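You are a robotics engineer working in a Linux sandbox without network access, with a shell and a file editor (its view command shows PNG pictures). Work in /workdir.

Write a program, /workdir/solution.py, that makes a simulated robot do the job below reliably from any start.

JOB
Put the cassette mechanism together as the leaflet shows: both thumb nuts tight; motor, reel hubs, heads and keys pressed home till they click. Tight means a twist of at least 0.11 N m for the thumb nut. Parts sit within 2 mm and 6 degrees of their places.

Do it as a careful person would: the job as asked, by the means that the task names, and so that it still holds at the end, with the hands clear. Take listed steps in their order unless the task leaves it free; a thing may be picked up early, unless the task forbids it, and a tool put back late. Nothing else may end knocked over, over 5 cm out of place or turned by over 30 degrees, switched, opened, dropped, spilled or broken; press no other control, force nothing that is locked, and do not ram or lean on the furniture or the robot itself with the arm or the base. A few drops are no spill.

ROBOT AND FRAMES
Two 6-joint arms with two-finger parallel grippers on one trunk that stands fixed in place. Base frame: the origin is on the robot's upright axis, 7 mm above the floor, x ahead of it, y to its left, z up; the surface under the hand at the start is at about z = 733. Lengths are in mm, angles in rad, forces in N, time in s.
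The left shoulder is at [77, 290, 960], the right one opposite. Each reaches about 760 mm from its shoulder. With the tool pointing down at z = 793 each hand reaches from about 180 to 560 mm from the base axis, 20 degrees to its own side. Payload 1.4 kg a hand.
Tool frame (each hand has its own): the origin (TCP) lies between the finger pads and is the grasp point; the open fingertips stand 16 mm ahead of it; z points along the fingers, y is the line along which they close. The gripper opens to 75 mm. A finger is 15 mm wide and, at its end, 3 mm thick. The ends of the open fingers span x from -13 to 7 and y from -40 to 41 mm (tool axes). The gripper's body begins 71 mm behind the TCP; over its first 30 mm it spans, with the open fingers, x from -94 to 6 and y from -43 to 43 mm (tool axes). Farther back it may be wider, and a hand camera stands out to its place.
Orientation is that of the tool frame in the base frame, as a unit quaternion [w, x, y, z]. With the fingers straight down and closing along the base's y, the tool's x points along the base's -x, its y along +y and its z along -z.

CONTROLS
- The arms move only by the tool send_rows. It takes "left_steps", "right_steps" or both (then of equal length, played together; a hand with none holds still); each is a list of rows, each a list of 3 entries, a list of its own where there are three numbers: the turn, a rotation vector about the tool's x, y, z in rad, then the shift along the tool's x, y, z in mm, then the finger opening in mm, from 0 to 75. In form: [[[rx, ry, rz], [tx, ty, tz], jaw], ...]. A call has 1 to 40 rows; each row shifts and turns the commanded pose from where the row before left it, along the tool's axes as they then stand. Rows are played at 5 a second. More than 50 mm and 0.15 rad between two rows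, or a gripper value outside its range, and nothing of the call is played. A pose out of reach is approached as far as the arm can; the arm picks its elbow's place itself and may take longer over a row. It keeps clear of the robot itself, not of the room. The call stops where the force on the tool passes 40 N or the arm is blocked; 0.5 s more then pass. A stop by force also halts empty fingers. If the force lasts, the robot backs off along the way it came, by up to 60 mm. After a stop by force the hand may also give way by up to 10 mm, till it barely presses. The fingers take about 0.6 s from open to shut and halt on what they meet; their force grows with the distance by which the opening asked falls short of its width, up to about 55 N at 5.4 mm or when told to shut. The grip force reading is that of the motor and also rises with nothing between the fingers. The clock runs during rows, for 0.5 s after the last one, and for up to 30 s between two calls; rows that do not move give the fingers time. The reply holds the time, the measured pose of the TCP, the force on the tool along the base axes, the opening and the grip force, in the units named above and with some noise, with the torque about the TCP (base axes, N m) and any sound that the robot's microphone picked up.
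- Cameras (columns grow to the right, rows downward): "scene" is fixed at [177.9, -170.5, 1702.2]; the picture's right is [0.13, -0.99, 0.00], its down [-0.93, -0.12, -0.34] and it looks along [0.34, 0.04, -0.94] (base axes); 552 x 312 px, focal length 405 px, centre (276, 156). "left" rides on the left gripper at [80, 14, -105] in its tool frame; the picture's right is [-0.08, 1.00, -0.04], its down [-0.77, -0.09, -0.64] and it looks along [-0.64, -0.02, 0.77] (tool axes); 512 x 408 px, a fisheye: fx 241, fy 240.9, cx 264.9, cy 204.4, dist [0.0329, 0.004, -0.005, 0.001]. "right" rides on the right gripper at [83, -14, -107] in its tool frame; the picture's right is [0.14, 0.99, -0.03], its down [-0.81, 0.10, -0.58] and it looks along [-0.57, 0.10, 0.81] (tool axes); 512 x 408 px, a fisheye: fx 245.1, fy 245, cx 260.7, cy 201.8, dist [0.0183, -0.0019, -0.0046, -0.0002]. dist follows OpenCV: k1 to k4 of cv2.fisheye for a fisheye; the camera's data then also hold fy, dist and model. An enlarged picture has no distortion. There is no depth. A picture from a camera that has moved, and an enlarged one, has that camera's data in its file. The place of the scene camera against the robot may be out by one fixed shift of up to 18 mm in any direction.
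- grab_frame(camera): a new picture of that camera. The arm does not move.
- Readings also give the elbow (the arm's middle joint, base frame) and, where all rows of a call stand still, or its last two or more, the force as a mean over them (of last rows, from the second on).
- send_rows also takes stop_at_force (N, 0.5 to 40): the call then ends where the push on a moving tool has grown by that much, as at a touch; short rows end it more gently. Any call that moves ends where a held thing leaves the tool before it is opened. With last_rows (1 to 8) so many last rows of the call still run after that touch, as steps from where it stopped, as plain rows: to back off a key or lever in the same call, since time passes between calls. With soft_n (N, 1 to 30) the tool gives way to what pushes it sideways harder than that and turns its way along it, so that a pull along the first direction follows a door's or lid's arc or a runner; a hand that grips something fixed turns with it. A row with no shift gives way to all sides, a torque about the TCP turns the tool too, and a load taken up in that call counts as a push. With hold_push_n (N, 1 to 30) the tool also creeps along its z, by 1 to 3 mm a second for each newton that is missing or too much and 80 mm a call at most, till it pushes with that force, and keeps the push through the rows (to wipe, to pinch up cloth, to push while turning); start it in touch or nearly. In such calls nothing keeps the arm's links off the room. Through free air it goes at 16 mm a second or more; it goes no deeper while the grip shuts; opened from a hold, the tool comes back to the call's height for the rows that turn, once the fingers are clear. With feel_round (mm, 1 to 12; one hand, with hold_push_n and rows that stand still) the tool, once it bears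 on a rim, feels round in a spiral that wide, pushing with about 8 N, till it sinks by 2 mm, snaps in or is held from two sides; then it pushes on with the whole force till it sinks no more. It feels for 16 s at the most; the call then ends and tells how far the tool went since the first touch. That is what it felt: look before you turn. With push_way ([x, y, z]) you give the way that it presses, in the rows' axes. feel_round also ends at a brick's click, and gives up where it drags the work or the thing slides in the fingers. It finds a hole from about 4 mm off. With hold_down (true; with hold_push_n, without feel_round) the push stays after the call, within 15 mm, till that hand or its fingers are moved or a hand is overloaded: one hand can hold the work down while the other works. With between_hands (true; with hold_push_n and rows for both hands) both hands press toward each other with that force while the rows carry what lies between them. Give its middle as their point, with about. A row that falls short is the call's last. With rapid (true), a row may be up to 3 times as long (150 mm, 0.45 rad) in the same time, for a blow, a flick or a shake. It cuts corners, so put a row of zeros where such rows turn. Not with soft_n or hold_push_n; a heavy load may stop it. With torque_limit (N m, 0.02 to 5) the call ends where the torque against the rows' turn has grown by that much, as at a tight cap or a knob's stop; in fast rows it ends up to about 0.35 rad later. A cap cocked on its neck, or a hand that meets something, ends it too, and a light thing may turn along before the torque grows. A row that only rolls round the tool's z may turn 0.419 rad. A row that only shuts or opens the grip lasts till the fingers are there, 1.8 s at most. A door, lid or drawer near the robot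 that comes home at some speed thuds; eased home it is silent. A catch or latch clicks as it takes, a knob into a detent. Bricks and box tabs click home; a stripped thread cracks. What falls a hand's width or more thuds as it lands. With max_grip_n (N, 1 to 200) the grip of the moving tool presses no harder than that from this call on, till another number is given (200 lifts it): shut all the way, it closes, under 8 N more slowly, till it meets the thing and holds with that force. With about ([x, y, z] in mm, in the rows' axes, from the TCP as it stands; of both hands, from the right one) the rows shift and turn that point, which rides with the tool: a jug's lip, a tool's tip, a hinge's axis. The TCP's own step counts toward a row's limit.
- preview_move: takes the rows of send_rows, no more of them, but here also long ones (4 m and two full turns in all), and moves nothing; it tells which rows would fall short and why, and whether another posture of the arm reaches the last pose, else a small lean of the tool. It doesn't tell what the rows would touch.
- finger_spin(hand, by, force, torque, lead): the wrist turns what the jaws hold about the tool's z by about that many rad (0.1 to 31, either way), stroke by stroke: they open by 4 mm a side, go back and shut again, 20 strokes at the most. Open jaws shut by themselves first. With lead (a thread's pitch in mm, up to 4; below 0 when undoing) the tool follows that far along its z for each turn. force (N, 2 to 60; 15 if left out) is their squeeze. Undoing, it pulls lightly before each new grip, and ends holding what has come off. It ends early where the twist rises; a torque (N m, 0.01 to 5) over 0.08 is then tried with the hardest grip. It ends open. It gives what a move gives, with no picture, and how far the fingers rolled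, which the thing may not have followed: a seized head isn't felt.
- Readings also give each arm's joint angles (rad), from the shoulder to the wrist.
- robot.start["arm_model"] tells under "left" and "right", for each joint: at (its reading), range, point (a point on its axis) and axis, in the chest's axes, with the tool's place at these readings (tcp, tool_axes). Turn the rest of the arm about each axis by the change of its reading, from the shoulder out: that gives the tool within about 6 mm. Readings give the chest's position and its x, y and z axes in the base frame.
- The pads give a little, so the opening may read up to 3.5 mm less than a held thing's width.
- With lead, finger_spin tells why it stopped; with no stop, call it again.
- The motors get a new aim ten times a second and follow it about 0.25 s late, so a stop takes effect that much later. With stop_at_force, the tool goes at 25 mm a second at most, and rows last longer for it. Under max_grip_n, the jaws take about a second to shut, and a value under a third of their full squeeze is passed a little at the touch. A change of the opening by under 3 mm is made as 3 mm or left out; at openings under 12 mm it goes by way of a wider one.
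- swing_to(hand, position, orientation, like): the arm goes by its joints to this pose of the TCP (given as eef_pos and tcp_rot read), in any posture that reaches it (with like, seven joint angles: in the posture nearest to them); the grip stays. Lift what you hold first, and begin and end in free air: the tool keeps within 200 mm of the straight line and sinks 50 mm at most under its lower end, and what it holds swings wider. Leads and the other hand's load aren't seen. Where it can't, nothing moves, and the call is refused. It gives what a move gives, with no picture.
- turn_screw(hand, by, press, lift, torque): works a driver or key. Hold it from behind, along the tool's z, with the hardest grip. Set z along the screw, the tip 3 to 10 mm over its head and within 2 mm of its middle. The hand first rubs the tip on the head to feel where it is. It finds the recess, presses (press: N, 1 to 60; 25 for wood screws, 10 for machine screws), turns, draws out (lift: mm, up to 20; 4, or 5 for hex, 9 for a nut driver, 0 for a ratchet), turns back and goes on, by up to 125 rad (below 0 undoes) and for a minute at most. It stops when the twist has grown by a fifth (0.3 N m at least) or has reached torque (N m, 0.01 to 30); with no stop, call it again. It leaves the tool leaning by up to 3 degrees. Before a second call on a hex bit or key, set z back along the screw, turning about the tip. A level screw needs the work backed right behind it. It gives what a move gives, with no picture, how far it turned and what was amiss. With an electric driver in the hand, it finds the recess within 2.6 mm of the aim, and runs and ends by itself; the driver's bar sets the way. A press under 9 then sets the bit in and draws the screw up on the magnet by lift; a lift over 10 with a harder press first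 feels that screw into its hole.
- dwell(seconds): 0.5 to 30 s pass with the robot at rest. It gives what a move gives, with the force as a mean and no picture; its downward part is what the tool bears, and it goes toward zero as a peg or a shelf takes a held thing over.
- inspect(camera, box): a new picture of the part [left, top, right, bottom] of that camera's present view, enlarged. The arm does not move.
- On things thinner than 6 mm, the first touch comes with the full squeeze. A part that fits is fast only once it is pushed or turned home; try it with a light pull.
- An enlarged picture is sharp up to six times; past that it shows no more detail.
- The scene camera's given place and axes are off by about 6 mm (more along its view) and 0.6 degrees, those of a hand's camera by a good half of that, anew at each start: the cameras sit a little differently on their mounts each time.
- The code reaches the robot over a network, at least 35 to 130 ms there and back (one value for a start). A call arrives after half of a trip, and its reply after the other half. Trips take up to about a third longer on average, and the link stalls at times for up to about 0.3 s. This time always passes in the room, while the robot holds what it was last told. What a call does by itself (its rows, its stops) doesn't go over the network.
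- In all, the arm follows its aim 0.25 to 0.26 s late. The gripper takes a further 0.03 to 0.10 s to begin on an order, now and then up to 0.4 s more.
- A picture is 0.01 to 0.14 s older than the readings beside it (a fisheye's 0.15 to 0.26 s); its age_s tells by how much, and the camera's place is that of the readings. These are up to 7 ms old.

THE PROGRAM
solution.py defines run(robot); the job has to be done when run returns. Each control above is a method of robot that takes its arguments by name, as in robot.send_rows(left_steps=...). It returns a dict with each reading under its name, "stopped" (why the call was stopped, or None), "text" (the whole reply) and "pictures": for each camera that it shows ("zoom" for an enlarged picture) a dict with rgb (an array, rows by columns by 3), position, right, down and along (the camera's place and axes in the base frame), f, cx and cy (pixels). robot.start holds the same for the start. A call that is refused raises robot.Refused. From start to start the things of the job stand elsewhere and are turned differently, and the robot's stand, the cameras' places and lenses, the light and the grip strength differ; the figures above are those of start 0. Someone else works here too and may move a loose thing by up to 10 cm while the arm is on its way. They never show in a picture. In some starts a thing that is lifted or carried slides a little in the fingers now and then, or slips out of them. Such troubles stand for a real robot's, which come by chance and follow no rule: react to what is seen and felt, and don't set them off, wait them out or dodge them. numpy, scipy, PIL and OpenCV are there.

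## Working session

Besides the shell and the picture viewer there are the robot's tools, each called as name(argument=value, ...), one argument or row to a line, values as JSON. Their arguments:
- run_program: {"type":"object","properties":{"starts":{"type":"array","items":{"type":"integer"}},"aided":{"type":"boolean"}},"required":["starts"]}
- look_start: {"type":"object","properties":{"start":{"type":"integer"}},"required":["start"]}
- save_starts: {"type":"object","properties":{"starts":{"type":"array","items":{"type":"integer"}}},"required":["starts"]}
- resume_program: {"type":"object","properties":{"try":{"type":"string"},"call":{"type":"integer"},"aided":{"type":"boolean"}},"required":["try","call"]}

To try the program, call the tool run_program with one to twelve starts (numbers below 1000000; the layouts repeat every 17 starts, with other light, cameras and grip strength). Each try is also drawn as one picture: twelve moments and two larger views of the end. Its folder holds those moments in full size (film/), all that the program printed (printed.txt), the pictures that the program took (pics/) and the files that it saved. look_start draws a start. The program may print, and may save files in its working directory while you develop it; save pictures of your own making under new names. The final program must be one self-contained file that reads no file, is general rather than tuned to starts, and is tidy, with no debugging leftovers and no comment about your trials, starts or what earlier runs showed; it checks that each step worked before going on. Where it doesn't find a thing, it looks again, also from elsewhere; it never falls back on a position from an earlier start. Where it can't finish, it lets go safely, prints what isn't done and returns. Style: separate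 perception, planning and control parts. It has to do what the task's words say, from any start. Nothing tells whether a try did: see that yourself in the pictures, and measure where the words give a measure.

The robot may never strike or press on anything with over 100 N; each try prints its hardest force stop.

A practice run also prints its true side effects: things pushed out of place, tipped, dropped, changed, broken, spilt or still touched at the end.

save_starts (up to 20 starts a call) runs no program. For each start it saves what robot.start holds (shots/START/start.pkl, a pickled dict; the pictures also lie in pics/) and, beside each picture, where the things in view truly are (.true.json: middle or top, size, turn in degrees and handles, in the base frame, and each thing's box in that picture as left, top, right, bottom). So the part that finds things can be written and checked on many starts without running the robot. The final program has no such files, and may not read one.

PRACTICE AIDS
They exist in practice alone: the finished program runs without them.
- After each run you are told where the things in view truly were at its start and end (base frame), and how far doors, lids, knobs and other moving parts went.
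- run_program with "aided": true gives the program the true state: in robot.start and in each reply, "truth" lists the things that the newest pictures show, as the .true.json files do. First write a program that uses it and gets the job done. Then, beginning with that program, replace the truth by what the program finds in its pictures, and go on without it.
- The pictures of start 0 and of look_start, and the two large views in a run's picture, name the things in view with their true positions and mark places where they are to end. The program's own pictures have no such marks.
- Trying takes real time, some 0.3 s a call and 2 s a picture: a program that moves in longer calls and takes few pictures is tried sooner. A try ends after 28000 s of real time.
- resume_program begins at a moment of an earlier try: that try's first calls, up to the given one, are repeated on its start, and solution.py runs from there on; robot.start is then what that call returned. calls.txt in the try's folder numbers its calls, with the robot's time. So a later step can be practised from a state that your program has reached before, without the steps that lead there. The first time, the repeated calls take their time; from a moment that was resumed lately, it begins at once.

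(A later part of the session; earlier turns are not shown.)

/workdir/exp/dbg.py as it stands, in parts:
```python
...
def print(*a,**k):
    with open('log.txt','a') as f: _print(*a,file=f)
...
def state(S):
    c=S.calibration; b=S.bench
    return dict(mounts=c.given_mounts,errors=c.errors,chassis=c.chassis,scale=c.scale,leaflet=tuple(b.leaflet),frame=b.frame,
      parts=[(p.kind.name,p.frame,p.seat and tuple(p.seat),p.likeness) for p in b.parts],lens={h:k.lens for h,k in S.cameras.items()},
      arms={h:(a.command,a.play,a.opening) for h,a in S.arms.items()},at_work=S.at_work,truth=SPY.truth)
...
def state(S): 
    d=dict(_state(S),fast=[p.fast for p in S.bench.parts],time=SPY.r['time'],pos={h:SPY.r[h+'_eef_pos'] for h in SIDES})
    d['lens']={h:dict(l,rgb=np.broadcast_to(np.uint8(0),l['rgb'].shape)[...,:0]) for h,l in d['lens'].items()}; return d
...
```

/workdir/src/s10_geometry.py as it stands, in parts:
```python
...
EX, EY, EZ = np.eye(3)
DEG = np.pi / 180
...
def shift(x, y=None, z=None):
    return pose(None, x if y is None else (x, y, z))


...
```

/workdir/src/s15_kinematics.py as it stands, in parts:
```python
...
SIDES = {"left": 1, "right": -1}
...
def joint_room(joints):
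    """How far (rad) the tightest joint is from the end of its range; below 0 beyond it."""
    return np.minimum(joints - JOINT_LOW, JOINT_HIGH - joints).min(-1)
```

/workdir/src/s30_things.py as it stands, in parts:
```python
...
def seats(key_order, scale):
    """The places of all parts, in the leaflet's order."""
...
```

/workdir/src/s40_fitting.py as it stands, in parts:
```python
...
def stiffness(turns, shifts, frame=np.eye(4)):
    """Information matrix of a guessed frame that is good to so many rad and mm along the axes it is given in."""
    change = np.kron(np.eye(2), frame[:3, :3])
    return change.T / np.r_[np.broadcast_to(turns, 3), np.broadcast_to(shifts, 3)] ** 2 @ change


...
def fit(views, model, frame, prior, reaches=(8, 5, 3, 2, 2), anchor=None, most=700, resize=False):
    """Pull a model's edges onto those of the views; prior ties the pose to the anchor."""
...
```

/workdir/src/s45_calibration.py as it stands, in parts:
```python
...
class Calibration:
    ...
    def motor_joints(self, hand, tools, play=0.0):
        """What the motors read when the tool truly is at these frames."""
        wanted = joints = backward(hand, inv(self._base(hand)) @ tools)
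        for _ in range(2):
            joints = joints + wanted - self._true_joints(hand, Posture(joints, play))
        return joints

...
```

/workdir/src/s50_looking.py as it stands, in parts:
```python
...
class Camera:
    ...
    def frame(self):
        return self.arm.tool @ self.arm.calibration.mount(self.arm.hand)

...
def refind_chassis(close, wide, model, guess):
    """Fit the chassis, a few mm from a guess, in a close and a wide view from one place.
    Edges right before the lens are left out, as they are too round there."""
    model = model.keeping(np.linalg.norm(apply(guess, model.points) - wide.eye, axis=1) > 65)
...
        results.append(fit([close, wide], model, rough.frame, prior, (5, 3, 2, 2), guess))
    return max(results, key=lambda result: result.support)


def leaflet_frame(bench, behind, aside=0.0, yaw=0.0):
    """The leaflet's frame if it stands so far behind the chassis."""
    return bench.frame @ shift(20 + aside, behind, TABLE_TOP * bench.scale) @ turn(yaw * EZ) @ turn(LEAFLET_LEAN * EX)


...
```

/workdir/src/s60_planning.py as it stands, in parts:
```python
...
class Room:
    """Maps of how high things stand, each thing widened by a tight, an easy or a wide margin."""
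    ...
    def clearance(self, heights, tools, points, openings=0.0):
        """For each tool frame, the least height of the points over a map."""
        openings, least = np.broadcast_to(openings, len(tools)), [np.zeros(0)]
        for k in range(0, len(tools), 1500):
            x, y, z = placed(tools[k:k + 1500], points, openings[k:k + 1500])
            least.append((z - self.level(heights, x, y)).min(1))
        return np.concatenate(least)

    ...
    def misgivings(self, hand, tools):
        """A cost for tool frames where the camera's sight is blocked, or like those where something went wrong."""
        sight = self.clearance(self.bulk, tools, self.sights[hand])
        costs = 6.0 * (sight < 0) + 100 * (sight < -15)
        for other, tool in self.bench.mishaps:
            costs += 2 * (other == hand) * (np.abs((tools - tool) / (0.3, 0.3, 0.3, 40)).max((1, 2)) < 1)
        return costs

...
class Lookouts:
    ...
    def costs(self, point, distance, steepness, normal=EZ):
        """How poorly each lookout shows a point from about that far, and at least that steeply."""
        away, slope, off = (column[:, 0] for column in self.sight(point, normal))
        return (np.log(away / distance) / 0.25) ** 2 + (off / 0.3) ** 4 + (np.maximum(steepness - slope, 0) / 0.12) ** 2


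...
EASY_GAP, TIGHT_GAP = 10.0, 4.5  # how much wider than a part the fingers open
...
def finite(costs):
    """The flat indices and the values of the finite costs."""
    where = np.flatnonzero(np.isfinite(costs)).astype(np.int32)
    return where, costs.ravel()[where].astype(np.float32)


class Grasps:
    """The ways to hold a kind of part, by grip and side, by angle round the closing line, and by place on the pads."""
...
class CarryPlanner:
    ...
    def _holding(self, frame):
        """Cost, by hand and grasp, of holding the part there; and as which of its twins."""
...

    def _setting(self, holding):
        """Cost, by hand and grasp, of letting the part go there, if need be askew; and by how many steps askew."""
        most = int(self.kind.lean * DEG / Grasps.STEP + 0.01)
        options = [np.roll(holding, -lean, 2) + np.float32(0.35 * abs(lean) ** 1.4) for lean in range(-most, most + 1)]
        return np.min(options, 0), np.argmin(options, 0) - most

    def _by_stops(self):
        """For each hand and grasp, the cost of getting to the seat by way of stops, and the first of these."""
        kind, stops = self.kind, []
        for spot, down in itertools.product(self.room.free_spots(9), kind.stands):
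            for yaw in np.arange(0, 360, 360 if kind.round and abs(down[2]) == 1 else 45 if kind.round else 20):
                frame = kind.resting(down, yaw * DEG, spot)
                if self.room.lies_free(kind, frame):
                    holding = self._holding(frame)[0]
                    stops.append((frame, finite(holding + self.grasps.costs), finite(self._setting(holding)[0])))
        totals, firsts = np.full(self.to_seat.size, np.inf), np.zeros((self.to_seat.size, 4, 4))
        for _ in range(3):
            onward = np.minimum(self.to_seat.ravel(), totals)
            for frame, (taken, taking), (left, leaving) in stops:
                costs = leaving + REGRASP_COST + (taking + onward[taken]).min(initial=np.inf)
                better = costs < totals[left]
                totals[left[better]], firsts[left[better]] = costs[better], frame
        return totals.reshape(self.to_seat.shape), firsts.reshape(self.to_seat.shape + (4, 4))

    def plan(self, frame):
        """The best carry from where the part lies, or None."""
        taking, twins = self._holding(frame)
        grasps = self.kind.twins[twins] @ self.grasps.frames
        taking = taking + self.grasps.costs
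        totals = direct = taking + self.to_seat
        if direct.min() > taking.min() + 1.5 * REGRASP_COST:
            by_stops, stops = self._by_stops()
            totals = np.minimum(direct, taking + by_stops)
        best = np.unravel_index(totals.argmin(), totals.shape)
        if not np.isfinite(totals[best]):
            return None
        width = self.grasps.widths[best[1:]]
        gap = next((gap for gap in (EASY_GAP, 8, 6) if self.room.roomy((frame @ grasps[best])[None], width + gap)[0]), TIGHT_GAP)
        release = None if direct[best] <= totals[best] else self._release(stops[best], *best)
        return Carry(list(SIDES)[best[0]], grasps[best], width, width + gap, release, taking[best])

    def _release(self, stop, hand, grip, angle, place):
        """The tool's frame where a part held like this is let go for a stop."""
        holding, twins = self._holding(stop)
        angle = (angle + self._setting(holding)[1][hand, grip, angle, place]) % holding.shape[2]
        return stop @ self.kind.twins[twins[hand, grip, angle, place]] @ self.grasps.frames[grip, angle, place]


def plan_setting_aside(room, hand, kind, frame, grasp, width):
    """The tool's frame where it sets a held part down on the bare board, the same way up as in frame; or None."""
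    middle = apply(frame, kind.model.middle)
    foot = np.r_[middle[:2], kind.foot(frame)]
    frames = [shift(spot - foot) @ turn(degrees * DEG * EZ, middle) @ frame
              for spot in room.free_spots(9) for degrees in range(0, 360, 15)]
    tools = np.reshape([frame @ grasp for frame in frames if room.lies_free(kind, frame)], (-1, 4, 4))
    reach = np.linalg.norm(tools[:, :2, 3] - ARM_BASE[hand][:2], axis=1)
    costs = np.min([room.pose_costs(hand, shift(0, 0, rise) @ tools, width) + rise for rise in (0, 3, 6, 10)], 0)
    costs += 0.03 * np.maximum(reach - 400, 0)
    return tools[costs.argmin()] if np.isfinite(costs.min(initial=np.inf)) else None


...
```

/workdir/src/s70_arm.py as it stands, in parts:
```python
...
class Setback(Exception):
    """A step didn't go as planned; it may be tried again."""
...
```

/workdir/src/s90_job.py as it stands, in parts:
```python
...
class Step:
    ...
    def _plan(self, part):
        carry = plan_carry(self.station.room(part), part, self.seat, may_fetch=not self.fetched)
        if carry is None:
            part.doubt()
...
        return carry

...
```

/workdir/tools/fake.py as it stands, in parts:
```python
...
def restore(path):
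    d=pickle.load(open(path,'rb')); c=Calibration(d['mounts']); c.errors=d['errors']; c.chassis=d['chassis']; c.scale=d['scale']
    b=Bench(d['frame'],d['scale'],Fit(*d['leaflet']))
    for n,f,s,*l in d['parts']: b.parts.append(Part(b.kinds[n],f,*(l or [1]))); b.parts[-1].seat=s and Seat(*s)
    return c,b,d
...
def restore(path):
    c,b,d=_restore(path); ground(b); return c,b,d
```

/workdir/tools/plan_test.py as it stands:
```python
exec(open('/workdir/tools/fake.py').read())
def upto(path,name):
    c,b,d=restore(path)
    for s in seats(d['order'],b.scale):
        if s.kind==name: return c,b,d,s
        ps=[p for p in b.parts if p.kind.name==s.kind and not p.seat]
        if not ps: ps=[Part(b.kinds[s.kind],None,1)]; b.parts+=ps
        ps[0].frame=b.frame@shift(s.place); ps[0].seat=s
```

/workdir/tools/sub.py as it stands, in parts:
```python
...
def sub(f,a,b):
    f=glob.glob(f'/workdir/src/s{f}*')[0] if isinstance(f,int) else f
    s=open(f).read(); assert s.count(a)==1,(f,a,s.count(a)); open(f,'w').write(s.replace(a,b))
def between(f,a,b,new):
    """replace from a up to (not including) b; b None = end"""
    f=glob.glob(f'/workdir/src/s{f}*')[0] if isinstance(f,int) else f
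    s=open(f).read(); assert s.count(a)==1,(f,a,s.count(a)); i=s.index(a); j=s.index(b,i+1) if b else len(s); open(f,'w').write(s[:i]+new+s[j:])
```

```bash
cd /workdir && cat exp/dbg.py exp/e16.py tools/fake.py tools/plan_all.py tools/seatlib.py tools/sub.py tools/lg.sh tools/mk.sh; ls tools
```

```text
import pickle, time, os, traceback, glob
np.set_printoptions(precision=2,suppress=True,linewidth=170)
LIMIT=5000; _print=print; SEATS=[]; START=int((os.getcwd().split('start')+['-1'])[1])
def print(*a,**k):
    with open('log.txt','a') as f: _print(*a,file=f)
class Spy:
    def __init__(s,robot):
        s.robot=robot; s.start=robot.start; s.Refused=robot.Refused; s.n=0; s.truth={}; s.r=robot.start; s.note(robot.start); s.verbose=False
    def note(s,r):
        for t in r.get('truth') or []:
            L=s.truth.setdefault(t['name'],[])
            L[:]=[u for u in L if np.linalg.norm(np.subtract(u['centre'],t['centre']))>6 and t['name'] in('reel gear','thumb nut','reel hub')]+[t]
        if 'truth' in r: s.fresh=r['truth']
    def __getattr__(s,name):
        def call(**k):
            if os.path.exists('/workdir/STOP') or os.path.exists('STOP') or s.r.get('time',0)>LIMIT: raise RuntimeError('stopped by me')
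            s.n+=1; r=getattr(s.robot,name)(**k); s.note(r)
            if 'time' in r:
                s.r=r
                odd=[l for l in r['text'].split('\n') if not l.startswith(('left_','left joints','right_','right joints','time','chest','head','stops so far'))]
                if odd or r['stopped']: print(f'   #{s.n} REPLY',r['stopped'],odd)
            return r
        return call
def overlay(view,items,name):
    im=view.rgb[...,::-1].copy()
    for k,(m,T) in enumerate(items):
        px=np.round(outline(view,m,T)[1]).astype(int); im[px[:,1],px[:,0]]=[(255,0,255),(255,255,0),(0,0,255)][k%3]
    os.makedirs('ov',exist_ok=True); cv2.putText(im,f'{SPY.n} {name}',(3,14),0,.5,(0,255,255),1); cv2.imwrite(f'ov/{SPY.n:04d}_{name.split()[0]}.jpg',im,[1,93])
def st(a,b): return step_between(a,b)/[DEG,DEG,DEG,1,1,1]
def say(*a): print(f"#{SPY.n} t={SPY.r.get('time',0):.0f} cpu={time.process_time():.0f}",*a,flush=True)
def state(S):
    c=S.calibration; b=S.bench
    return dict(mounts=c.given_mounts,errors=c.errors,chassis=c.chassis,scale=c.scale,leaflet=tuple(b.leaflet),frame=b.frame,
      parts=[(p.kind.name,p.frame,p.seat and tuple(p.seat),p.likeness) for p in b.parts],lens={h:k.lens for h,k in S.cameras.items()},
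      arms={h:(a.command,a.play,a.opening) for h,a in S.arms.items()},at_work=S.at_work,truth=SPY.truth)
TN={'motor':'drive motor'}
def truth_off(name,mid):
    L=SPY.truth.get(TN.get(name,name+' cap'*('key' in name)),[])
    if not L: return None
    t=min(L,key=lambda t:np.linalg.norm(mid-t['centre'])); return mid-t['centre'],t['tilt']
def keep(name,**k):
    os.makedirs('dump',exist_ok=True)
    for a,v in k.items():
        if isinstance(v,View): k[a]=dict(png=cv2.imencode('.png',v.rgb)[1],f=v.focal,cx=v.centre[0]+.5,cy=v.centre[1]+.5,frame=v.frame,width=getattr(v,'width',75),tool=getattr(v,'tool',None))
    pickle.dump(k,open(f'dump/{SPY.n:04d}_{name}.pkl','wb'))
def wrap_fn(name):
    def deco(f):
        old=globals()[name]; globals()[name]=lambda *a,**k: f(old,*a,**k)
    return deco
def wrap_m(cls,name):
    def deco(f):
        old=getattr(cls,name); setattr(cls,name,lambda *a,**k: f(old,*a,**k))
    return deco
@wrap_m(Camera,'view')
def _(old,s,*a):
    v=old(s,*a); v.width=s.arm.width; v.tool=s.arm.tool; return v
@wrap_fn('unexplained_spots')
def _(old,v,b):
    NT[0]+=1
    if NT[0]>40: raise RuntimeError('too many tiles')
    sp=old(v,b); w=copy.copy(v); w.rgb=v.rgb.copy()
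    for k,p in enumerate(v.project(sp).astype(int)): cv2.circle(w.rgb,tuple(map(int,p)),14,(255,0,0),1); cv2.putText(w.rgb,str(k),(int(p[0])+12,int(p[1])-8),0,.4,(255,0,0),1)
    overlay(w,[],'tile'); keep('tile',view=v,parts=[(p.kind.name,p.frame) for p in b.parts]); say('tile',len(sp)); return sp
@wrap_fn('recognise')
def _(old,v,b,spot,kinds):
    if not kinds: return None
    p=old(v,b,spot,kinds)
    if p or kinds[0].name!='deck plate':
        keep('spot',view=v,spot=spot,kinds=[k.name for k in kinds],parts=[(q.kind.name,q.frame) for q in b.parts],got=p and (p.kind.name,p.frame))
        sup=p and round(p.likeness,2)
        overlay(v,[(p.kind.model,p.frame)] if p else [],f'spot {p and p.kind.name} {sup}')
        say('  spot',spot.round(),*((p.kind.name,sup,'up',p.frame[2,:3],truth_off(p.kind.name,p.middle)) if p else ()))
    return p
def save(S,order,name='state'):
    os.makedirs('st',exist_ok=True); pickle.dump(dict(state(S),order=order,calls=SPY.n),open(f'st/{SPY.n:04d}_{name}.pkl' if name!='state' else 'state.pkl','wb'))
def load(robot):
    """resume: pick the saved state whose readings match"""
    import glob
    for f in sorted(glob.glob('/workdir/runs/*/st/*.pkl'),reverse=True):
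        d=pickle.load(open(f,'rb'))
        if abs(d['time']-robot.start['time'])<.3 and all(np.abs(np.subtract(d['pos'][h],robot.start[h+'_eef_pos'])).max()<.5 for h in SIDES): break
    else:
        f=[f for f in sorted(glob.glob(f'/workdir/runs/{FROM}_start{START}/st/*.pkl')) if pickle.load(open(f,'rb'))['time']<robot.start['time']][-1]; d=pickle.load(open(f,'rb')); d['arms']=None
    print('resumed',f); robot.start['pictures']=d['lens']; S=Station(robot); c=S.calibration
    c.given_mounts,c.errors,c.chassis,c.scale=d['mounts'],d['errors'],d['frame'],d['scale']; S.set_bench(leaflet=Fit(*d['leaflet'])); b=S.bench
    seats(d['order'],b.scale)
    for n,f,s,l in d['parts']: b.parts.append(Part(b.kinds[n],f,l)); b.parts[-1].seat=s and min((q for q in SEATS if q.kind==n),key=lambda q:np.linalg.norm(q.place-s[1])); b.parts[-1].fast=d['fast'][len(b.parts)-1] if 'fast' in d else bool(s)
    for h,a in S.arms.items(): a.command,a.play,a.opening=d['arms'][h] if d['arms'] else (a.joints,a.play,a.width)
    S.at_work=d['at_work']; SPY.n=d['calls']; SPY.truth=d['truth']
    return S,d['order']
_state=state
def state(S): 
    d=dict(_state(S),fast=[p.fast for p in S.bench.parts],time=SPY.r['time'],pos={h:SPY.r[h+'_eef_pos'] for h in SIDES})
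    d['lens']={h:dict(l,rgb=np.broadcast_to(np.uint8(0),l['rgb'].shape)[...,:0]) for h,l in d['lens'].items()}; return d
for _n in ('refind_lying','refind_held'):
    @wrap_fn(_n)
    def _(old,v,k,T,*a,_n=_n):
        r=old(v,k,T,*a); overlay(v,[(k.plain,r.frame),v.screens[0][:2]],f'{_n[7:]} {k.name} {r.support:.2f}'); keep(_n,view=v,kind=k.name,guess=T,got=r.frame)
        d=r.frame[:3,3]-T[:3,3]
        if 'lying' in _n or np.abs(st(T,r.frame)).max()>.4: say('  ',_n[7:],round(r.support,2),(d@v.tool[:3,:3]).round(1),(rotvec(r.frame@inv(T))@v.tool[:3,:3]/DEG).round())
        return r
@wrap_m(Handling,'_see_seat')
def _(old,s,close,place):
    c0=s.chassis; F=[]; f0=globals()['fit']
    def spy(*a,**k): r=f0(*a,**k); F.append((a[0],r)); return r
    globals()['fit']=spy
    try: off=old(s,close,place)
    finally:
        globals()['fit']=f0
        if F and len(F[-1][0])>1: overlay(F[-1][0][1],[(s.bench.chassis,F[-1][1].frame)],f'seat {F[-1][1].support:.2f}')
    keep('seat',view=F[-1][0][0],kind=s.part.kind.name,seat=s.chassis@place,got=s.part.frame,chassis=s.chassis,wide=F[-1][0][1]); cam=inv(s.chassis@place)@s.camera.frame; a=heading(cam[:3,3]); 
    say('   seat',round(F[-1][1].support,2),'ch',st(c0@place,s.chassis@place)[3:].round(1),'OFF',rot(-a*EZ)@off[:3,3],(rotvec(off)/DEG).round(1)); return off
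@wrap_m(Arm,'descend')
def _(old,s,T,*a):
    old(s,T,*a); a[0]==15 or say('   desc',(s.tool[:3,3]-T[:3,3]).round(1),'Fz',s.force[2])
@wrap_m(Arm,'sink')
def _(old,s,*a):
    T=s.tool; old(s,*a); say('   sink',(s.tool[:3,3]-T[:3,3]).round(1),'F',s.force)
@wrap_m(Handling,'wiggle')
def _(old,s,*a):
    T=s.arm.tool; old(s,*a); say('   wiggle',a[0],(s.arm.tool[:3,3]-T[:3,3]).round(1),'F',s.arm.force)
@wrap_m(Arm,'set_fingers')
def _(old,s,o,**k):
    T=s.tool; old(s,o,**k); say('   fingers',round(o,1),'->',s.width,(s.tool[:3,3]-T[:3,3]).round(1))
@wrap_m(Arm,'pushing')
def _(old,s,p,f,*a):
    if -f[2]%4==2 and -f[2]>10: say('   push',-f[2],'tool',s.tool[:3,3],'F',s.force)
    return old(s,p,f,*a)
@wrap_m(CarryPlanner,'plan')
def _(old,s,T,*a):
    r=old(s,T,*a); say('PLAN',s.kind.name,T[:3,3],r and (r.hand,round(r.width,1),round(r.opening,1),'cost',round(r.cost,1),'tilt',round(np.arccos(-(T@r.grasp)[2,2])/DEG*(1 if (T@r.grasp)[2,0]<0 else -1)),None if r.release is None else (r.release[:3,3].round(),round(np.arccos(-r.release[2,2])/DEG)))); return r
@wrap_m(Handling,'check')
def _(old,s):
    r=old(s); say('   CHECK proud',r and round(r,2),'fast',s.part.fast,'truth',[t['centre'] for t in getattr(SPY,'fresh',[]) if t['name'].startswith(TN.get(s.part.kind.name,s.part.kind.name))]); return r
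@wrap_m(Arm,'turn_against')
def _(old,s,*a):
    T=s.tool; r=old(s,*a); say('   turn',r,round(-rotvec(s.tool@inv(T))[2]/DEG),'F',s.force,'Mz',SPY.r[s.hand+'_wrist_torque'][2],'z',round(s.tool[2,3],1)); return r
@wrap_m(FetchPlanner,'plan')
def _(old,s,*a):
    r=old(s,*a); say('FETCH',r and (r.hand,round(r.width,1),round(r.cost,1),Rotation.from_matrix((s.part.frame@r.grasp)[:3,:3]@TOOL_DOWN).as_euler('ZXY',True).round())); return r
@wrap_m(Station,'check')
def _(old,s,p):
    r=old(s,p); say('   FARCHECK',r); return r
@wrap_m(Handling,'lift')
def _(old,s):
    say('   nearness 0 grip',SPY.r[s.arm.hand+'_finger_force']); old(s)
@wrap_m(Step,'complete')
def _(old,s):
    k=[q is s.seat for q in SEATS].index(True)
    if not glob.glob('st/*'): save(s.station,ORDER); save(s.station,ORDER,'survey')
    say('=====',k,s.seat.kind); old(s); save(s.station,ORDER,f'seat{k}')
@wrap_m(Step,'_plan')
def _(old,s,p):
    save(s.station,ORDER,'plan'); return old(s,p)
ORDER=[]
@wrap_fn('seats')
def _(old,order,scale):
    ORDER[:]=order; SEATS[:]=old(order,scale); say('order',order,scale); return list(SEATS)
def begin(robot):
    global SPY
    SPY=Spy(robot)
    if robot.start['time']>1: return load(SPY)
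    S=Station(SPY); S.get_bearings(); c=S.calibration; say(c.chassis[:3,3],c.scale)
    order=S.read_leaflet(); say(order); SEATS[:]=seats(order,S.bench.scale); names=[s.kind for s in SEATS]
    S.search(names,16); say('surveyed; missing',S.missing(names))
    for h in list(S.at_work): S.step_aside(h)
    save(S,order); save(S,order,'survey'); return S,order
@wrap_fn('find_leaflet')
def _(old,vs,b):
    r=old(vs,b); say('leaflet',round(r.support,2),round(r.count),round(r.scale,3),st(b.frame,r.frame)); keep('leaf',view=vs[-1],frame=b.frame,scale=b.scale)
    overlay(vs[-1],[(Model(leaflet_solids(),3).scaled(r.scale),r.frame)],'leaf'); return r
MAXFAIL=7; NF=[0]; NT=[0]
@wrap_m(Step,'_recover')
def _(old,s):
    NF[0]+=1
    if NF[0]>MAXFAIL or s.mishaps>=5 or s.searches>2: raise RuntimeError('too many setbacks')
    old(s)
_run=run
def run(robot):
    global SPY
    try:
        if robot.start['time']<1:
            SPY=Spy(robot); _run(SPY)
        else:
            S,order=begin(robot)
            try:
                for s in SEATS:
                    if not any(p.seat is s and (p.fast or s.hold=='loose') for p in S.bench.parts): Step(S,s).complete()
            except Setback as e: print('Stopped',e)
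            S.withdraw()
    except Exception: say(traceback.format_exc())
    say('END'); _print(*[l.strip()[:150] for l in open('log.txt') if 'trying again' in l or 'Stopped' in l or 'Error' in l or 'END' in l][-8:],sep='\n')
exec(open('/workdir/tools/load.py').read())
def restore(path):
    d=pickle.load(open(path,'rb')); c=Calibration(d['mounts']); c.errors=d['errors']; c.chassis=d['chassis']; c.scale=d['scale']
    b=Bench(d['frame'],d['scale'],Fit(*d['leaflet']))
    for n,f,s,*l in d['parts']: b.parts.append(Part(b.kinds[n],f,*(l or [1]))); b.parts[-1].seat=s and Seat(*s)
    return c,b,d
def mkview(d):
    v=View(dict(rgb=cv2.imdecode(d['png'],1),f=d['f'],cx=d['cx'],cy=d['cy']),d['frame']); v.tool=d['tool']; v.width=d['width']
    v.screens=[(finger_model(d['width']),d['tool'],.8),(palm_model(d['width']),d['tool'],0)]; return v
def tname(n): return {'motor':'drive motor'}.get(n,n+' cap'*('key' in n))
def istrue(truth,name,frame,mid):
    for t in truth.get(tname(name),[]):
        if np.linalg.norm(mid-t['centre'])<13 and abs(np.arccos(np.clip(frame[2,2],-1,1))/DEG-t['tilt'])<15: return mid-t['centre']
def ground(b):
    for p in b.parts:
        if not p.seat:
            h=min(p.kind.foot(p.frame)-b.floors(p.middle,p.kind.model.radius),key=abs)
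            p.frame=shift(0,0,-h)@p.frame
_restore=restore
def restore(path):
    c,b,d=_restore(path); ground(b); return c,b,d
exec(open('/workdir/tools/fake.py').read())
import re, multiprocessing as mp
def job(f):
    c,b,d=restore(f); b.parts=[p for p in b.parts if p.likeness>.43]; out=[]; t00=time.time()
    for s in seats(d['order'],b.scale):
        ps=sorted([p for p in b.parts if p.kind.name==s.kind and not p.seat],key=lambda p:-p.likeness); txt=s.kind.split()[0][:5]+s.kind.split()[-1][0]+':'
        if not ps: ps=[Part(b.kinds[s.kind],None,1)]; b.parts+=ps; txt+='?'
        else:
            p=ps[0]; t0=time.time()
            for n in range(5):
                R=Room(b,c,p); r=plan_carry(R,p,s,n==0)
                if r is None: txt+='NONE'+str(p.middle.round()); break
                T=p.frame@r.grasp; txt+=f"{r.hand[0]}{r.cost:.0f}@{np.arccos(-T[2,2])/DEG*(1 if T[2,0]<0 else -1):.0f}{'F'*bool(abs(r.opening-r.width-8)<1e-3 and r.release is not None)} "
                if r.release is None:
                    txt+=f"s{min(R.pose_costs(r.hand,shift(0,0,h)@b.frame@shift(s.place)@p.kind.twins@r.grasp,r.width).min() for h in (0,2)):.0f}"; break
                goal=r.release@inv(r.grasp)
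                down=max(p.kind.rests,key=lambda dn:-goal[2,:3]@dn); p.frame=goal
                g=turn(swing(p.frame[:3,:3]@down,-EZ),p.middle)@p.frame; p.frame=shift(0,0,b.board_top-p.kind.foot(g))@g
            if time.time()-t0>12: txt+=f'({time.time()-t0:.0f}s)'
            if n==0 and r and r.cost<4.5 and 'head' not in s.kind: txt=''
        ps[0].frame=b.frame@shift(s.place); ps[0].seat=s; out.append(txt)
    return ' | '.join(filter(None,out))+f' [{time.time()-t00:.0f}s]'
F={}
for f in sorted(glob.glob('runs/0*/state.pkl')):
    if int(f[5:8])>=15: F[int(re.search(r'start(\d+)',f).group(1))%17]=f
K=[int(a) for a in sys.argv[1:]] or sorted(F)
with mp.Pool(2) as p:
    for k,r in zip(K,p.imap(job,[F[k] for k in K])): print(k,F[k][5:16],r,flush=True)
exec(open('/workdir/tools/fake.py').read())
def seatcase(f):
    run=f.split('/dump')[0]; n=int(os.path.basename(f)[:4])
    c,b,d=_restore([s for s in sorted(glob.glob(run+'/st/*')) if int(os.path.basename(s)[:4])<n][-1])
    D=pickle.load(open(f,'rb')); close,wide=mkview(D['view']),mkview(D['wide']); k=b.kinds[D['kind']]
    fitted=[(o.kind.plain,D['chassis']@inv(b.frame)@o.frame,1.0) for o in b.parts if o.seat and np.linalg.norm(o.frame[:2,3]-D['seat'][:2,3])+abs(o.frame[2,3]-D['seat'][2,3])>6]
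    for v in (close,wide): v.screens+=fitted+[(k.plain,D['got'],1.0)]
    return b,D,close,wide,k
def st(a,b): return step_between(a,b)/[DEG,DEG,DEG,1,1,1]
import glob
def sub(f,a,b):
    f=glob.glob(f'/workdir/src/s{f}*')[0] if isinstance(f,int) else f
    s=open(f).read(); assert s.count(a)==1,(f,a,s.count(a)); open(f,'w').write(s.replace(a,b))
def between(f,a,b,new):
    """replace from a up to (not including) b; b None = end"""
    f=glob.glob(f'/workdir/src/s{f}*')[0] if isinstance(f,int) else f
    s=open(f).read(); assert s.count(a)==1,(f,a,s.count(a)); i=s.index(a); j=s.index(b,i+1) if b else len(s); open(f,'w').write(s[:i]+new+s[j:])
#!/bin/bash
# lg.sh run start : log after the survey, compacted
sed -n '/=====\|resumed/,$p' /workdir/runs/$1_start$2/log.txt | sed 's/np.float64//g; s/np.float32//g; s/array//g; s/ t=[0-9]* cpu=[0-9]*//; s/  */ /g; s/\[ /[/g' | grep -v '^ *File\|\^\^\|~~' | cut -c1-190
#!/bin/bash
cd /workdir; cat src/s*.py "$@" > solution.py; python3 -m py_compile solution.py; date
crops.py
fake.py
lg.sh
lm.py
load.py
mk.sh
mont.py
near.py
plan_all.py
plan_test.py
plot.py
rec_test.py
seatlib.py
sub.py
taps.py
why.py
```

```bash
cd /workdir && cat tools/why.py tools/load.py && python3 - <<'E'
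exec(open('tools/sub.py').read())
sub(90,'''raise Setback(f"the {seat.kind} can't be reached")''','''raise Setback(f"the {part.kind.name} can't be reached")''')
between(50,'    prior, results = stiffness(0.01, 3), []','def leaflet_frame','''    results = []
    for k, way in enumerate((0 * EZ, EZ, -EZ, EY, -EY, EX, -EX)):
        prior, reach, off = (stiffness(0.02, 5), 20, 4) if k % 2 else (stiffness(0.01, 3), 14, 3)
        rough = fit([wide], model, guess @ shift(off * way), prior, np.geomspace(reach, 3, 5), guess)
        results.append(fit([close, wide], model, rough.frame, prior, (5, 3, 2, 2), guess))
    return max(results, key=lambda result: result.support)


''')
E
tools/mk.sh; ls /tmp/*.py | tail -20
```

```text
exec(open('/workdir/tools/plan_test.py').read())
def latest(k): return sorted(glob.glob(f'/workdir/runs/0*_start{k}/state.pkl'))[-1]
def why(k,name,pt,early=False):
    c,b,d,s=upto(latest(k),name)
    if early: c,b,d=restore(latest(k))
    b.parts=[p for p in b.parts if p.sure]
    p=min(b.parts,key=lambda p:np.linalg.norm(p.middle-pt)); R=Room(b,c,p); G=Grasps(p.kind); u=np.isfinite(G.costs)
    T=((p.frame@p.kind.twins)[:,None]@G.frames[u]).reshape(-1,4,4); W=np.tile(G.widths[u],len(p.kind.twins)); C=np.tile(G.costs[u],len(p.kind.twins))
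    m=T[:,2,2]<-.4; T,W,C=T[m],W[m],C[m]
    fin=R.clearance(R.tight,T,R.FINGERS,W+TIGHT_GAP)
    for h in SIDES:
        j0=joint_room(c.motor_joints(h,T)); j1=joint_room(c.motor_joints(h,shift(0,0,45)@T)); body=R.clearance(R.wide,T,R.bodies[h])
        if (j0>0).sum()==0: continue
        M=np.c_[j0/.01,j1/.01,body,fin]; i=np.argsort(-M.min(1))[0]
        print(k,name,'early'*early,h,'reach',(j0>.03).sum(),'+fing',((j0>.03)&(fin>.8)).sum(),'+body',((j0>.03)&(body>4)).sum(),'all',((j0>.03)&(j1>.03)&(fin>.8)&(body>4)).sum(),'best',M[i].round(1),'tilt',round(np.arccos(-T[i,2,2])/DEG),'cost',C[i].round(1))
if __name__=='__main__':
  for a in [(17,'reel hub',(659,-117,739)),(20,'pinch roller',(178,-142,737)),(30,'pinch roller',(201,-356,738)),(33,'reel hub',(678,-5,747)),(33,'pinch roller',(694,44,735)),(33,'play key',(747,-78,746)),(31,'erase head',(270,3,750)),(32,'reel hub',(606,-253,751))]:
    why(*a); why(*a,True)
import glob, os, sys, pickle, time
os.environ.setdefault('OPENBLAS_NUM_THREADS','1')
for _f in sorted(glob.glob('/workdir/src/s*.py')):
    exec(compile(open(_f).read(),_f,'exec'))
np.set_printoptions(precision=2,suppress=True,linewidth=170)
def camframe(p):
    R=np.c_[p['right'],p['down'],p['along']]; u,_,vt=np.linalg.svd(R)
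    return pose(u@vt,p['position'])
def draw(view,items,sc=1.0,crop=None,text=''):
    im=cv2.resize(view.rgb[...,::-1].copy(),None,fx=sc,fy=sc,interpolation=cv2.INTER_CUBIC)
    for k,(m,T) in enumerate(items):
        c,px,n,l=outline(view,m,T)
        for p in (px+.5)*sc-.5:
            x,y=int(round(p[0])),int(round(p[1]))
            if 0<=x<im.shape[1] and 0<=y<im.shape[0]: im[y,x]=[(255,0,255),(255,255,0),(0,0,255)][k%3]
    if crop is not None:
        c,h=crop; im=cv2.getRectSubPix(im,(h,h),tuple(map(float,np.round(np.array(c)*sc)+.5*(h%2==0))))
    cv2.putText(im,text,(3,12),0,0.42,(0,255,255),1)
    return im
def mont(ims,cols,out='/tmp/m.png'):
    h=max(i.shape[0] for i in ims); w=max(i.shape[1] for i in ims)
    M=np.zeros(((len(ims)+cols-1)//cols*h,cols*w,3),np.uint8)
    for k,i in enumerate(ims): M[k//cols*h:k//cols*h+i.shape[0],k%cols*w:k%cols*w+i.shape[1]]=i
    cv2.imwrite(out,M)
def bundle(build,par,views,frames,fixed=(),spacing=1.0,reaches=(6,4,3,2,2),sig=1.0,scale=1.0,prior=None):
    """refine shape parameters with a free pose per view"""
    names=[k for k in par if k not in fixed]; par=dict(par); frames=list(frames)
    sc=np.broadcast_to(scale,len(views))
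    corners=lambda p: np.vstack([np.vstack([s.low,s.high]) for s in build(**p)])
    for reach in reaches:
        m0=Model(build(**par),spacing); V0=corners(par)
        dV=np.stack([(corners({**par,k:par[k]+1e-3})-V0)/1e-3 for k in names],-1)
        n=len(names); blocks=[]
        for v,T,s in zip(views,frames,sc):
            m=m0.scaled(s)
            ch=outline(v,m,T)[0]
            rows,off,bel,size=edge_equations(v,m,T,reach,None)
            dP=(dV[m.edges[ch,0]]*(1-m.share[ch,None,None])+dV[m.edges[ch,1]]*m.share[ch,None,None])*s
            blocks.append((np.einsum('ij,ijk->ik',rows[:,3:6],dP),rows[:,:6],off,bel*size))
        x=np.zeros(n+6*len(views))
        for width in np.array([.8,.5,.3,.25])*reach:
            H=np.zeros((len(x),len(x))); g=np.zeros(len(x)); H[:n,:n]=np.eye(n)/sig**2
            for i,(A,B,off,w) in enumerate(blocks):
                idx=np.r_[:n,n+6*i:n+6*i+6]; J=np.c_[A,B]
                ww=w/(1+((off-J@x[idx])/width)**2)**2/(0.3*reach)**2
                H[np.ix_(idx,idx)]+=(J.T*ww)@J; g[idx]+=(J.T*ww)@off
                H[np.ix_(idx[n:],idx[n:])]+=stiffness(.1,10) if prior is None else prior
            x=np.linalg.solve(H,g)
        for k,d in zip(names,x): par[k]+=d
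        frames=[nudge(T,x[n+6*i:n+6*i+6]) for i,T in enumerate(frames)]
    sd=np.sqrt(np.diag(np.linalg.inv(H)))[:n]
    print(', '.join(f'{k}={par[k]:.2f}'+('' if s<.06 else f'(±{s:.2f})') for k,s in zip(names,sd)))
    return par,frames
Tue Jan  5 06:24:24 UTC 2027
/tmp/c.py
/tmp/d.py
/tmp/e.py
/tmp/ed.py
/tmp/f.py
/tmp/f2.py
/tmp/g.py
/tmp/g1.py
/tmp/g2.py
/tmp/g3.py
/tmp/g4.py
/tmp/h.py
/tmp/i.py
/tmp/j.py
/tmp/s55x.py
/tmp/t1.py
/tmp/t2.py
/tmp/t3.py
/tmp/t4.py
/tmp/t5.py
```

```bash
cd /workdir && cat > /tmp/w1.py <<'E'
exec(open('/workdir/tools/fake.py').read())
def upto(f,name):
    c,b,d=restore(f); b.parts=[p for p in b.parts if p.likeness>.43]
    for s in seats(d['order'],b.scale):
        if s.kind==name: return c,b,d,s
        ps=sorted([p for p in b.parts if p.kind.name==s.kind and not p.seat],key=lambda p:-p.likeness)
        if ps: ps[0].frame=b.frame@shift(s.place); ps[0].seat=s
def why(c,b,p,frame):
    R=Room(b,c,p); G=Grasps(p.kind)
    for g in range(len(G.costs)):
      u=np.isfinite(G.costs[g])
      if not u.any(): print('grip',g,'none'); continue
      T=((frame@p.kind.twins)[:,None]@G.frames[g][u]).reshape(-1,4,4); W=np.tile(G.widths[g][u],len(p.kind.twins)); C=np.tile(G.costs[g][u],len(p.kind.twins))
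      m=T[:,2,2]<-.5; T,W,C=T[m],W[m],C[m]
      if not len(T): continue
      fin=R.clearance(R.tight,T,R.FINGERS,W+TIGHT_GAP)
      for h in SIDES:
        j0=joint_room(c.motor_joints(h,T)); j1=joint_room(c.motor_joints(h,shift(0,0,35)@T)); body=R.clearance(R.wide,T,R.bodies[h])
        if (j0>0).sum()==0: continue
        M=np.c_[j0/.03,j1/.03,body/4,fin/.8]; i=np.argsort(-M.min(1))[0]
        print('grip',g,h,'n',len(T),'reach',(j0>.03).sum(),'+fing',((j0>.03)&(fin>.8)).sum(),'+body',((j0>.03)&(body>4)).sum(),'all',((j0>.03)&(j1>.03)&(fin>.8)&(body>4)).sum(),'best',M[i].round(1),'tilt',round(np.arccos(-T[i,2,2])/DEG),'cost',C[i].round(1),'mis',R.misgivings(h,T[i:i+1]))
if __name__=='__main__':
    c,b,d,s=upto('runs/030_start38/state.pkl','deck plate'); p=[p for p in b.parts if p.kind.name=='deck plate'][0]
    print(p.frame); why(c,b,p,p.frame); print('seat'); why(c,b,p,b.frame@shift(s.place))
E
python3 /tmp/w1.py; grep -n "PLAN deck" runs/030_start38/log.txt
```

```text
[[  0.08  -1.     0.02 297.52]
 [  1.     0.08  -0.04 229.22]
 [  0.04   0.02   1.   741.68]
 [  0.     0.     0.     1.  ]]
grip 0 left n 80 reach 75 +fing 0 +body 45 all 0 best [20.3 21.5  5.1 -0.1] tilt 2 cost 3.5 mis [0.]
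grip 0 right n 80 reach 1 +fing 0 +body 0 all 0 best [-10.9 -12.  -11.8  -1.6] tilt 21 cost 2.2 mis [106.]
grip 2 left n 82 reach 72 +fing 0 +body 72 all 0 best [12.7 12.8 21.7  0.5] tilt 2 cost 2.0 mis [0.]
grip 2 right n 82 reach 12 +fing 0 +body 12 all 0 best [11.7  9.5 19.4 -1.6] tilt 25 cost 3.0 mis [0.]
grip 3 left n 83 reach 82 +fing 0 +body 79 all 0 best [16.4 17.7 21.2  0.5] tilt 2 cost 1.9 mis [0.]
seat
grip 1 left n 83 reach 31 +fing 31 +body 31 all 31 best [28.  25.4 21.8 20.6] tilt 23 cost 3.9 mis [0.]
grip 1 right n 83 reach 20 +fing 20 +body 20 all 20 best [29.6 28.1 19.9 19.9] tilt 30 cost 4.2 mis [0.]
grip 2 left n 82 reach 31 +fing 31 +body 31 all 31 best [26.6 23.4 21.8 25.5] tilt 23 cost 3.0 mis [0.]
grip 2 right n 82 reach 51 +fing 45 +body 51 all 45 best [ 7.   7.  12.5  8.4] tilt 30 cost 1.2 mis [0.]
grip 3 right n 82 reach 20 +fing 20 +body 20 all 13 best [19.3 17.2 17.1 22.1] tilt 30 cost 1.8 mis [0.]
173:#270 t=454 cpu=65 PLAN deck plate [296.36 229.32 741.83] ('left', np.float64(4.8), np.float64(14.8), 'cost', np.float64(1.5), 'tilt', 10, None)
175:#274 t=465 cpu=65 PLAN deck plate [298.73 224.45 749.63] ('left', np.float64(4.8), np.float64(14.8), 'cost', np.float64(1.5), 'tilt', 8, None)
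```

```bash
cd /workdir && grep -n "FETCH\|PLAN reel hub" runs/030_start34/log.txt | cut -c1-200 | head -12; python3 - <<'E'
exec(open('tools/sub.py').read())
between(60,'    def _setting(self, holding):','    def _by_stops','''    def _setting(self, frame):
        """Cost, by hand and grasp, of letting the part go there, if need be askew and so a little higher; and the tool's frames."""
        frame, most = shift(0, 0, 4 * (self.kind.lean > 30)) @ frame, int(self.kind.lean * DEG / Grasps.STEP + 0.01)
        holding, twins = self._holding(frame)
        options = [np.roll(holding, -lean, 2) + np.float32(0.35 * abs(lean) ** 1.4) for lean in range(-most, most + 1)]

        def release(hand, grip, angle, place):
            angle = (angle + np.argmin(options, 0)[hand, grip, angle, place] - most) % holding.shape[2]
            return frame @ self.kind.twins[twins[hand, grip, angle, place]] @ self.grasps.frames[grip, angle, place]

        return np.min(options, 0), release

''')
sub(60,'''                    holding = self._holding(frame)[0]
                    stops.append((frame, finite(holding + self.grasps.costs), finite(self._setting(holding)[0])))
''','''                    stops.append((frame, finite(self._holding(frame)[0] + self.grasps.costs), finite(self._setting(frame)[0])))
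''')
sub(60,'self._release(stops[best], *best)','self._setting(stops[best])[1](*best)')
between(60,'\n    def _release(self','\n\ndef plan_setting_aside','')
E
sed -n '/^class CarryPlanner/,/^def plan_setting_aside/p' src/s60*; time python3 tools/plan_all.py 0 15
```

```text
379:#551 t=1099 cpu=73 PLAN reel hub [ 473.42 -474.52  730.69] ('right', np.float64(9.6), np.float64(19.6), 'cost', np.float64(1.8), 'tilt', 0, None)
404:#582 t=1152 cpu=74 PLAN reel hub [ 653.2  -114.54  738.72] None
405:#582 t=1152 cpu=77 FETCH ('right', np.float32(17.4), np.float64(0.7), array([ 23.,  -3., -33.]))
418:#601 t=1192 cpu=83 PLAN reel hub [391.98 -78.55 747.22] None
419:#601 t=1192 cpu=86 FETCH ('right', np.float32(17.6), np.float64(0.4), array([48.,  0.,  9.]))
429:#617 t=1230 cpu=91 PLAN reel hub [ 421.81 -168.63  747.22] None
430:#617 t=1230 cpu=94 FETCH ('left', np.float32(17.6), np.float64(0.4), array([-56.,  -0., -25.]))
442:#636 t=1277 cpu=100 PLAN reel hub [414.83 164.3  747.27] None
443:#636 t=1277 cpu=102 FETCH ('left', np.float32(17.5), np.float64(0.4), array([38., -0., 20.]))
455:#650 t=1326 cpu=107 PLAN reel hub [414.26 164.28 747.31] None
456:#650 t=1326 cpu=110 FETCH ('left', np.float32(17.6), np.float64(0.4), array([-75.,  -1.,  -3.]))
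466:#666 t=1362 cpu=115 PLAN reel hub [410.15 176.25 747.16] None
class CarryPlanner:
    """Finds the next carry on a part's cheapest way to its seat, by way of stops on the board where needed."""

    def __init__(self, room, kind, seat_frame):
        self.room, self.kind, self.grasps = room, kind, Grasps(kind)
        self.to_seat = self._holding(seat_frame)[0]

    def _holding(self, frame):
        """Cost, by hand and grasp, of holding the part there; and as which of its twins."""
        usable = np.isfinite(self.grasps.costs)
        costs = np.full((len(SIDES),) + usable.shape, np.inf, np.float32)
        twins = np.zeros(costs.shape, np.uint8)
        tools = (frame @ self.kind.twins)[:, None] @ self.grasps.frames[usable]
        for h, hand in enumerate(SIDES):
            each = self.room.pose_costs(hand, tools, self.grasps.widths[usable])
            costs[h, usable], twins[h, usable] = each.min(0), each.argmin(0)
        return costs, twins

    def _setting(self, frame):
        """Cost, by hand and grasp, of letting the part go there, if need be askew and so a little higher; and the tool's frames."""
        frame, most = shift(0, 0, 4 * (self.kind.lean > 30)) @ frame, int(self.kind.lean * DEG / Grasps.STEP + 0.01)
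        holding, twins = self._holding(frame)
        options = [np.roll(holding, -lean, 2) + np.float32(0.35 * abs(lean) ** 1.4) for lean in range(-most, most + 1)]

        def release(hand, grip, angle, place):
            angle = (angle + np.argmin(options, 0)[hand, grip, angle, place] - most) % holding.shape[2]
            return frame @ self.kind.twins[twins[hand, grip, angle, place]] @ self.grasps.frames[grip, angle, place]

        return np.min(options, 0), release

    def _by_stops(self):
        """For each hand and grasp, the cost of getting to the seat by way of stops, and the first of these."""
        kind, stops = self.kind, []
        for spot, down in itertools.product(self.room.free_spots(9), kind.stands):
            for yaw in np.arange(0, 360, 360 if kind.round and abs(down[2]) == 1 else 45 if kind.round else 20):
                frame = kind.resting(down, yaw * DEG, spot)
                if self.room.lies_free(kind, frame):
                    stops.append((frame, finite(self._holding(frame)[0] + self.grasps.costs), finite(self._setting(frame)[0])))
        totals, firsts = np.full(self.to_seat.size, np.inf), np.zeros((self.to_seat.size, 4, 4))
        for _ in range(3):
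            onward = np.minimum(self.to_seat.ravel(), totals)
            for frame, (taken, taking), (left, leaving) in stops:
                costs = leaving + REGRASP_COST + (taking + onward[taken]).min(initial=np.inf)
                better = costs < totals[left]
                totals[left[better]], firsts[left[better]] = costs[better], frame
        return totals.reshape(self.to_seat.shape), firsts.reshape(self.to_seat.shape + (4, 4))

    def plan(self, frame):
        """The best carry from where the part lies, or None."""
        taking, twins = self._holding(frame)
        grasps = self.kind.twins[twins] @ self.grasps.frames
        taking = taking + self.grasps.costs
        totals = direct = taking + self.to_seat
        if direct.min() > taking.min() + 1.5 * REGRASP_COST:
            by_stops, stops = self._by_stops()
            totals = np.minimum(direct, taking + by_stops)
        best = np.unravel_index(totals.argmin(), totals.shape)
        if not np.isfinite(totals[best]):
            return None
        width = self.grasps.widths[best[1:]]
        gap = next((gap for gap in (EASY_GAP, 8, 6) if self.room.roomy((frame @ grasps[best])[None], width + gap)[0]), TIGHT_GAP)
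        release = None if direct[best] <= totals[best] else self._setting(stops[best])[1](*best)
        return Carry(list(SIDES)[best[0]], grasps[best], width, width + gap, release, taking[best])


def plan_setting_aside(room, hand, kind, frame, grasp, width):
0 030_start34 reelg:l5@37 s1 | reelg:r5@37 s1 | flywhf:r5@22 s0 | deckp:r2@15 r3@23 s1 | reelh:r1@34F r10@54 r2@-0 s1(16s) | eraseh:r2@15 r5@-38 s3(17s) | playh:r5@38 r4@53 s3(23s) [58s]
15 028_start32 deckp:r2@22 r2@15 s1 | reelh:r7@14 r8@-31 l2@-0 s0(27s) | eraseh:r1@1 r5@-37 s3(16s) | playh:r7@38 r3@-37 s3(23s) [67s]
real	1m8.432s
user	2m4.906s
sys	0m0.440s
```

```bash
cd /workdir && cat tools/taps.py; for r in 026 027 028 029 030; do python3 tools/taps.py $r head; done 2>&1 | cut -c1-260
```

```text
import sys,glob,re,numpy as np
def vec(s): return np.array(s.split(),float)
pat=sys.argv[2] if len(sys.argv)>2 else ''
rows=[]
for f in sorted(glob.glob(f'/workdir/runs/{sys.argv[1]}_*/log.txt')):
    txt=open(f).read()
    for blk in re.split(r'(?m)^#\d+ t=\d+ cpu=\d+ ===== ',txt)[1:]:
        name=blk.split('\n')[0]
        if not re.search(pat,name): continue
        for c in blk.split(' PLAN ')[1:]:
            n=re.search(r'nearness (\S+)',c)
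            if not n or ' seat ' not in c: continue
            c=c.split('CHECK')[0]; out=[]; L=c.split('\n'); nd=0
            for i,l in enumerate(L):
                if ' desc ' in l: nd+=1
                if ' fingers ' in l and '0 ->' not in l.replace('.0 ->',''): break
                if ' sink ' in l:
                    d=vec(re.search(r'sink \[(.*?)\]',l)[1]); s=f'{np.hypot(*d[:2]):.1f}/{-d[2]:.1f}'
                    for m in L[i+1:]:
                        if ' desc ' in m or ' fingers ' in m: break
                        if 'snap' in m: s+=' SNAP'
                        if ' seat ' in m and 'OFF' in m: o=vec(re.search(r'OFF \[(.*?)\]',m)[1]); s+=f'({o[0]:.1f} {o[1]:.1f} {o[2]:.1f})'
                    out.append(s)
            rows.append((int(name.split()[0]),f'{name[:12]:12} {f.split("start")[1][:-8]} n={n[1]:4} d{nd} '+' | '.join(out)))
for r in sorted(rows): print(r[1][:260])
11 erase hea 35 n=1.8  d16 3.1/2.0(-1.4 2.6 5.4) | 3.7/1.9(-2.4 3.1 5.5) | 3.0/1.8(-0.9 3.6 5.8) | 1.1/2.6(-2.0 -0.4 4.8) | 3.1/1.5(-2.1 3.8 5.8) | 3.9/1.3(-1.8 2.2 5.4) | 3.9/1.3(-2.0 2.6 5.6) | 3.3/1.7(-0.0 3.0 5.4) | 0.8/2.0(-2.6 -0.3 4.9) | 0.6/8.5
11 erase hea 35 n=2.0  d13 3.6/0.7(-1.9 3.9 5.5) | 0.6/1.3(-0.7 -0.4 5.6)(-0.5 -0.4 5.8) | 2.2/2.4(-0.4 3.1 5.5) | 0.6/2.5(-2.4 -0.3 4.8) | 3.6/2.3(-2.4 4.3 5.9) | 0.6/2.6(-0.8 -0.4 5.7)(0.8 -0.4 5.7) | 3.0/2.2(-0.8 3.5 5.5) | 3.3/2.0 | 0.6/6.2
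11 erase hea 35 n=2.2  d30 3.7/1.7(-2.1 4.0 5.2) | 1.8/1.4(-1.1 1.4 5.5)(-0.1 1.3 5.6) | 1.0/2.3(-0.1 0.7 5.5)(1.6 0.5 5.1) | 1.0/2.3(-1.2 0.3 5.5)(-3.0 0.0 1.4)
11 erase hea 38 n=1.5  d12 1.8/1.7(-0.6 1.0 6.2)(-4.9 1.3 5.9) | 0.9/0.0(0.4 0.0 5.9)(0.4 0.0 5.9) | 2.3/1.1(0.2 2.5 6.1) | 0.8/2.0(-1.2 0.1 4.5) SNAP
11 erase hea 39 n=-0.0 d7 0.5/1.9(-0.8 0.1 5.0) SNAP
11 erase hea 44 n=2.2  d13 0.8/2.1(-0.7 -0.0 5.5)(-0.6 0.1 5.6) | 3.1/1.7(-2.0 2.6 5.7) | 2.7/0.9(-0.4 1.8 5.8)(0.7 1.3 5.7) | 0.4/2.1(-1.6 0.3 4.9) SNAP
11 erase hea 45 n=0.7  d3 1.2/2.8(-0.7 -0.0 4.8) SNAP
12 play head 38 n=1.4  d6 0.8/1.0(-0.4 -0.1 4.7) SNAP
12 play head 39 n=0.6  d13 1.2/2.1(0.1 -0.0 4.7) SNAP
12 play head 39 n=1.5  d4 0.8/3.1 | 1.0/4.9
12 play head 39 n=1.5  d6 1.2/2.1 | 0.1/6.5
12 play head 39 n=1.7  d2 0.8/1.9 | 0.5/5.2
12 play head 44 n=2.0  d8 0.4/2.2(0.0 1.1 0.9) SNAP
12 play head 45 n=1.1  d5 0.9/2.6(-0.0 0.2 5.2) SNAP
11 erase hea 35 n=0    d6 0.6/1.3(1.3 -0.0 5.8)(1.5 -0.0 5.7) | 1.6/0.8(0.4 0.0 5.2) SNAP
11 erase hea 38 n=0    d4 0.6/1.2(0.7 -0.1 5.4) SNAP
12 play head 35 n=0    d20 0.6/2.1(-0.2 -0.7 4.9)(-0.3 -0.6 5.1) | 0.4/2.6(-0.0 0.1 4.9)(-0.5 2.1 4.9) | 1.6/3.0(-2.2 -1.3 4.9)(-4.0 1.1 5.0) | 0.4/2.2(0.7 0.6 5.0)(0.8 0.7 5.1) | 0.4/2.6(-2.3 1.1 5.2)(-2.3 1.4 0.2)
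12 play head 38 n=0    d7 0.2/0.5(0.5 -0.4 5.5) SNAP
```

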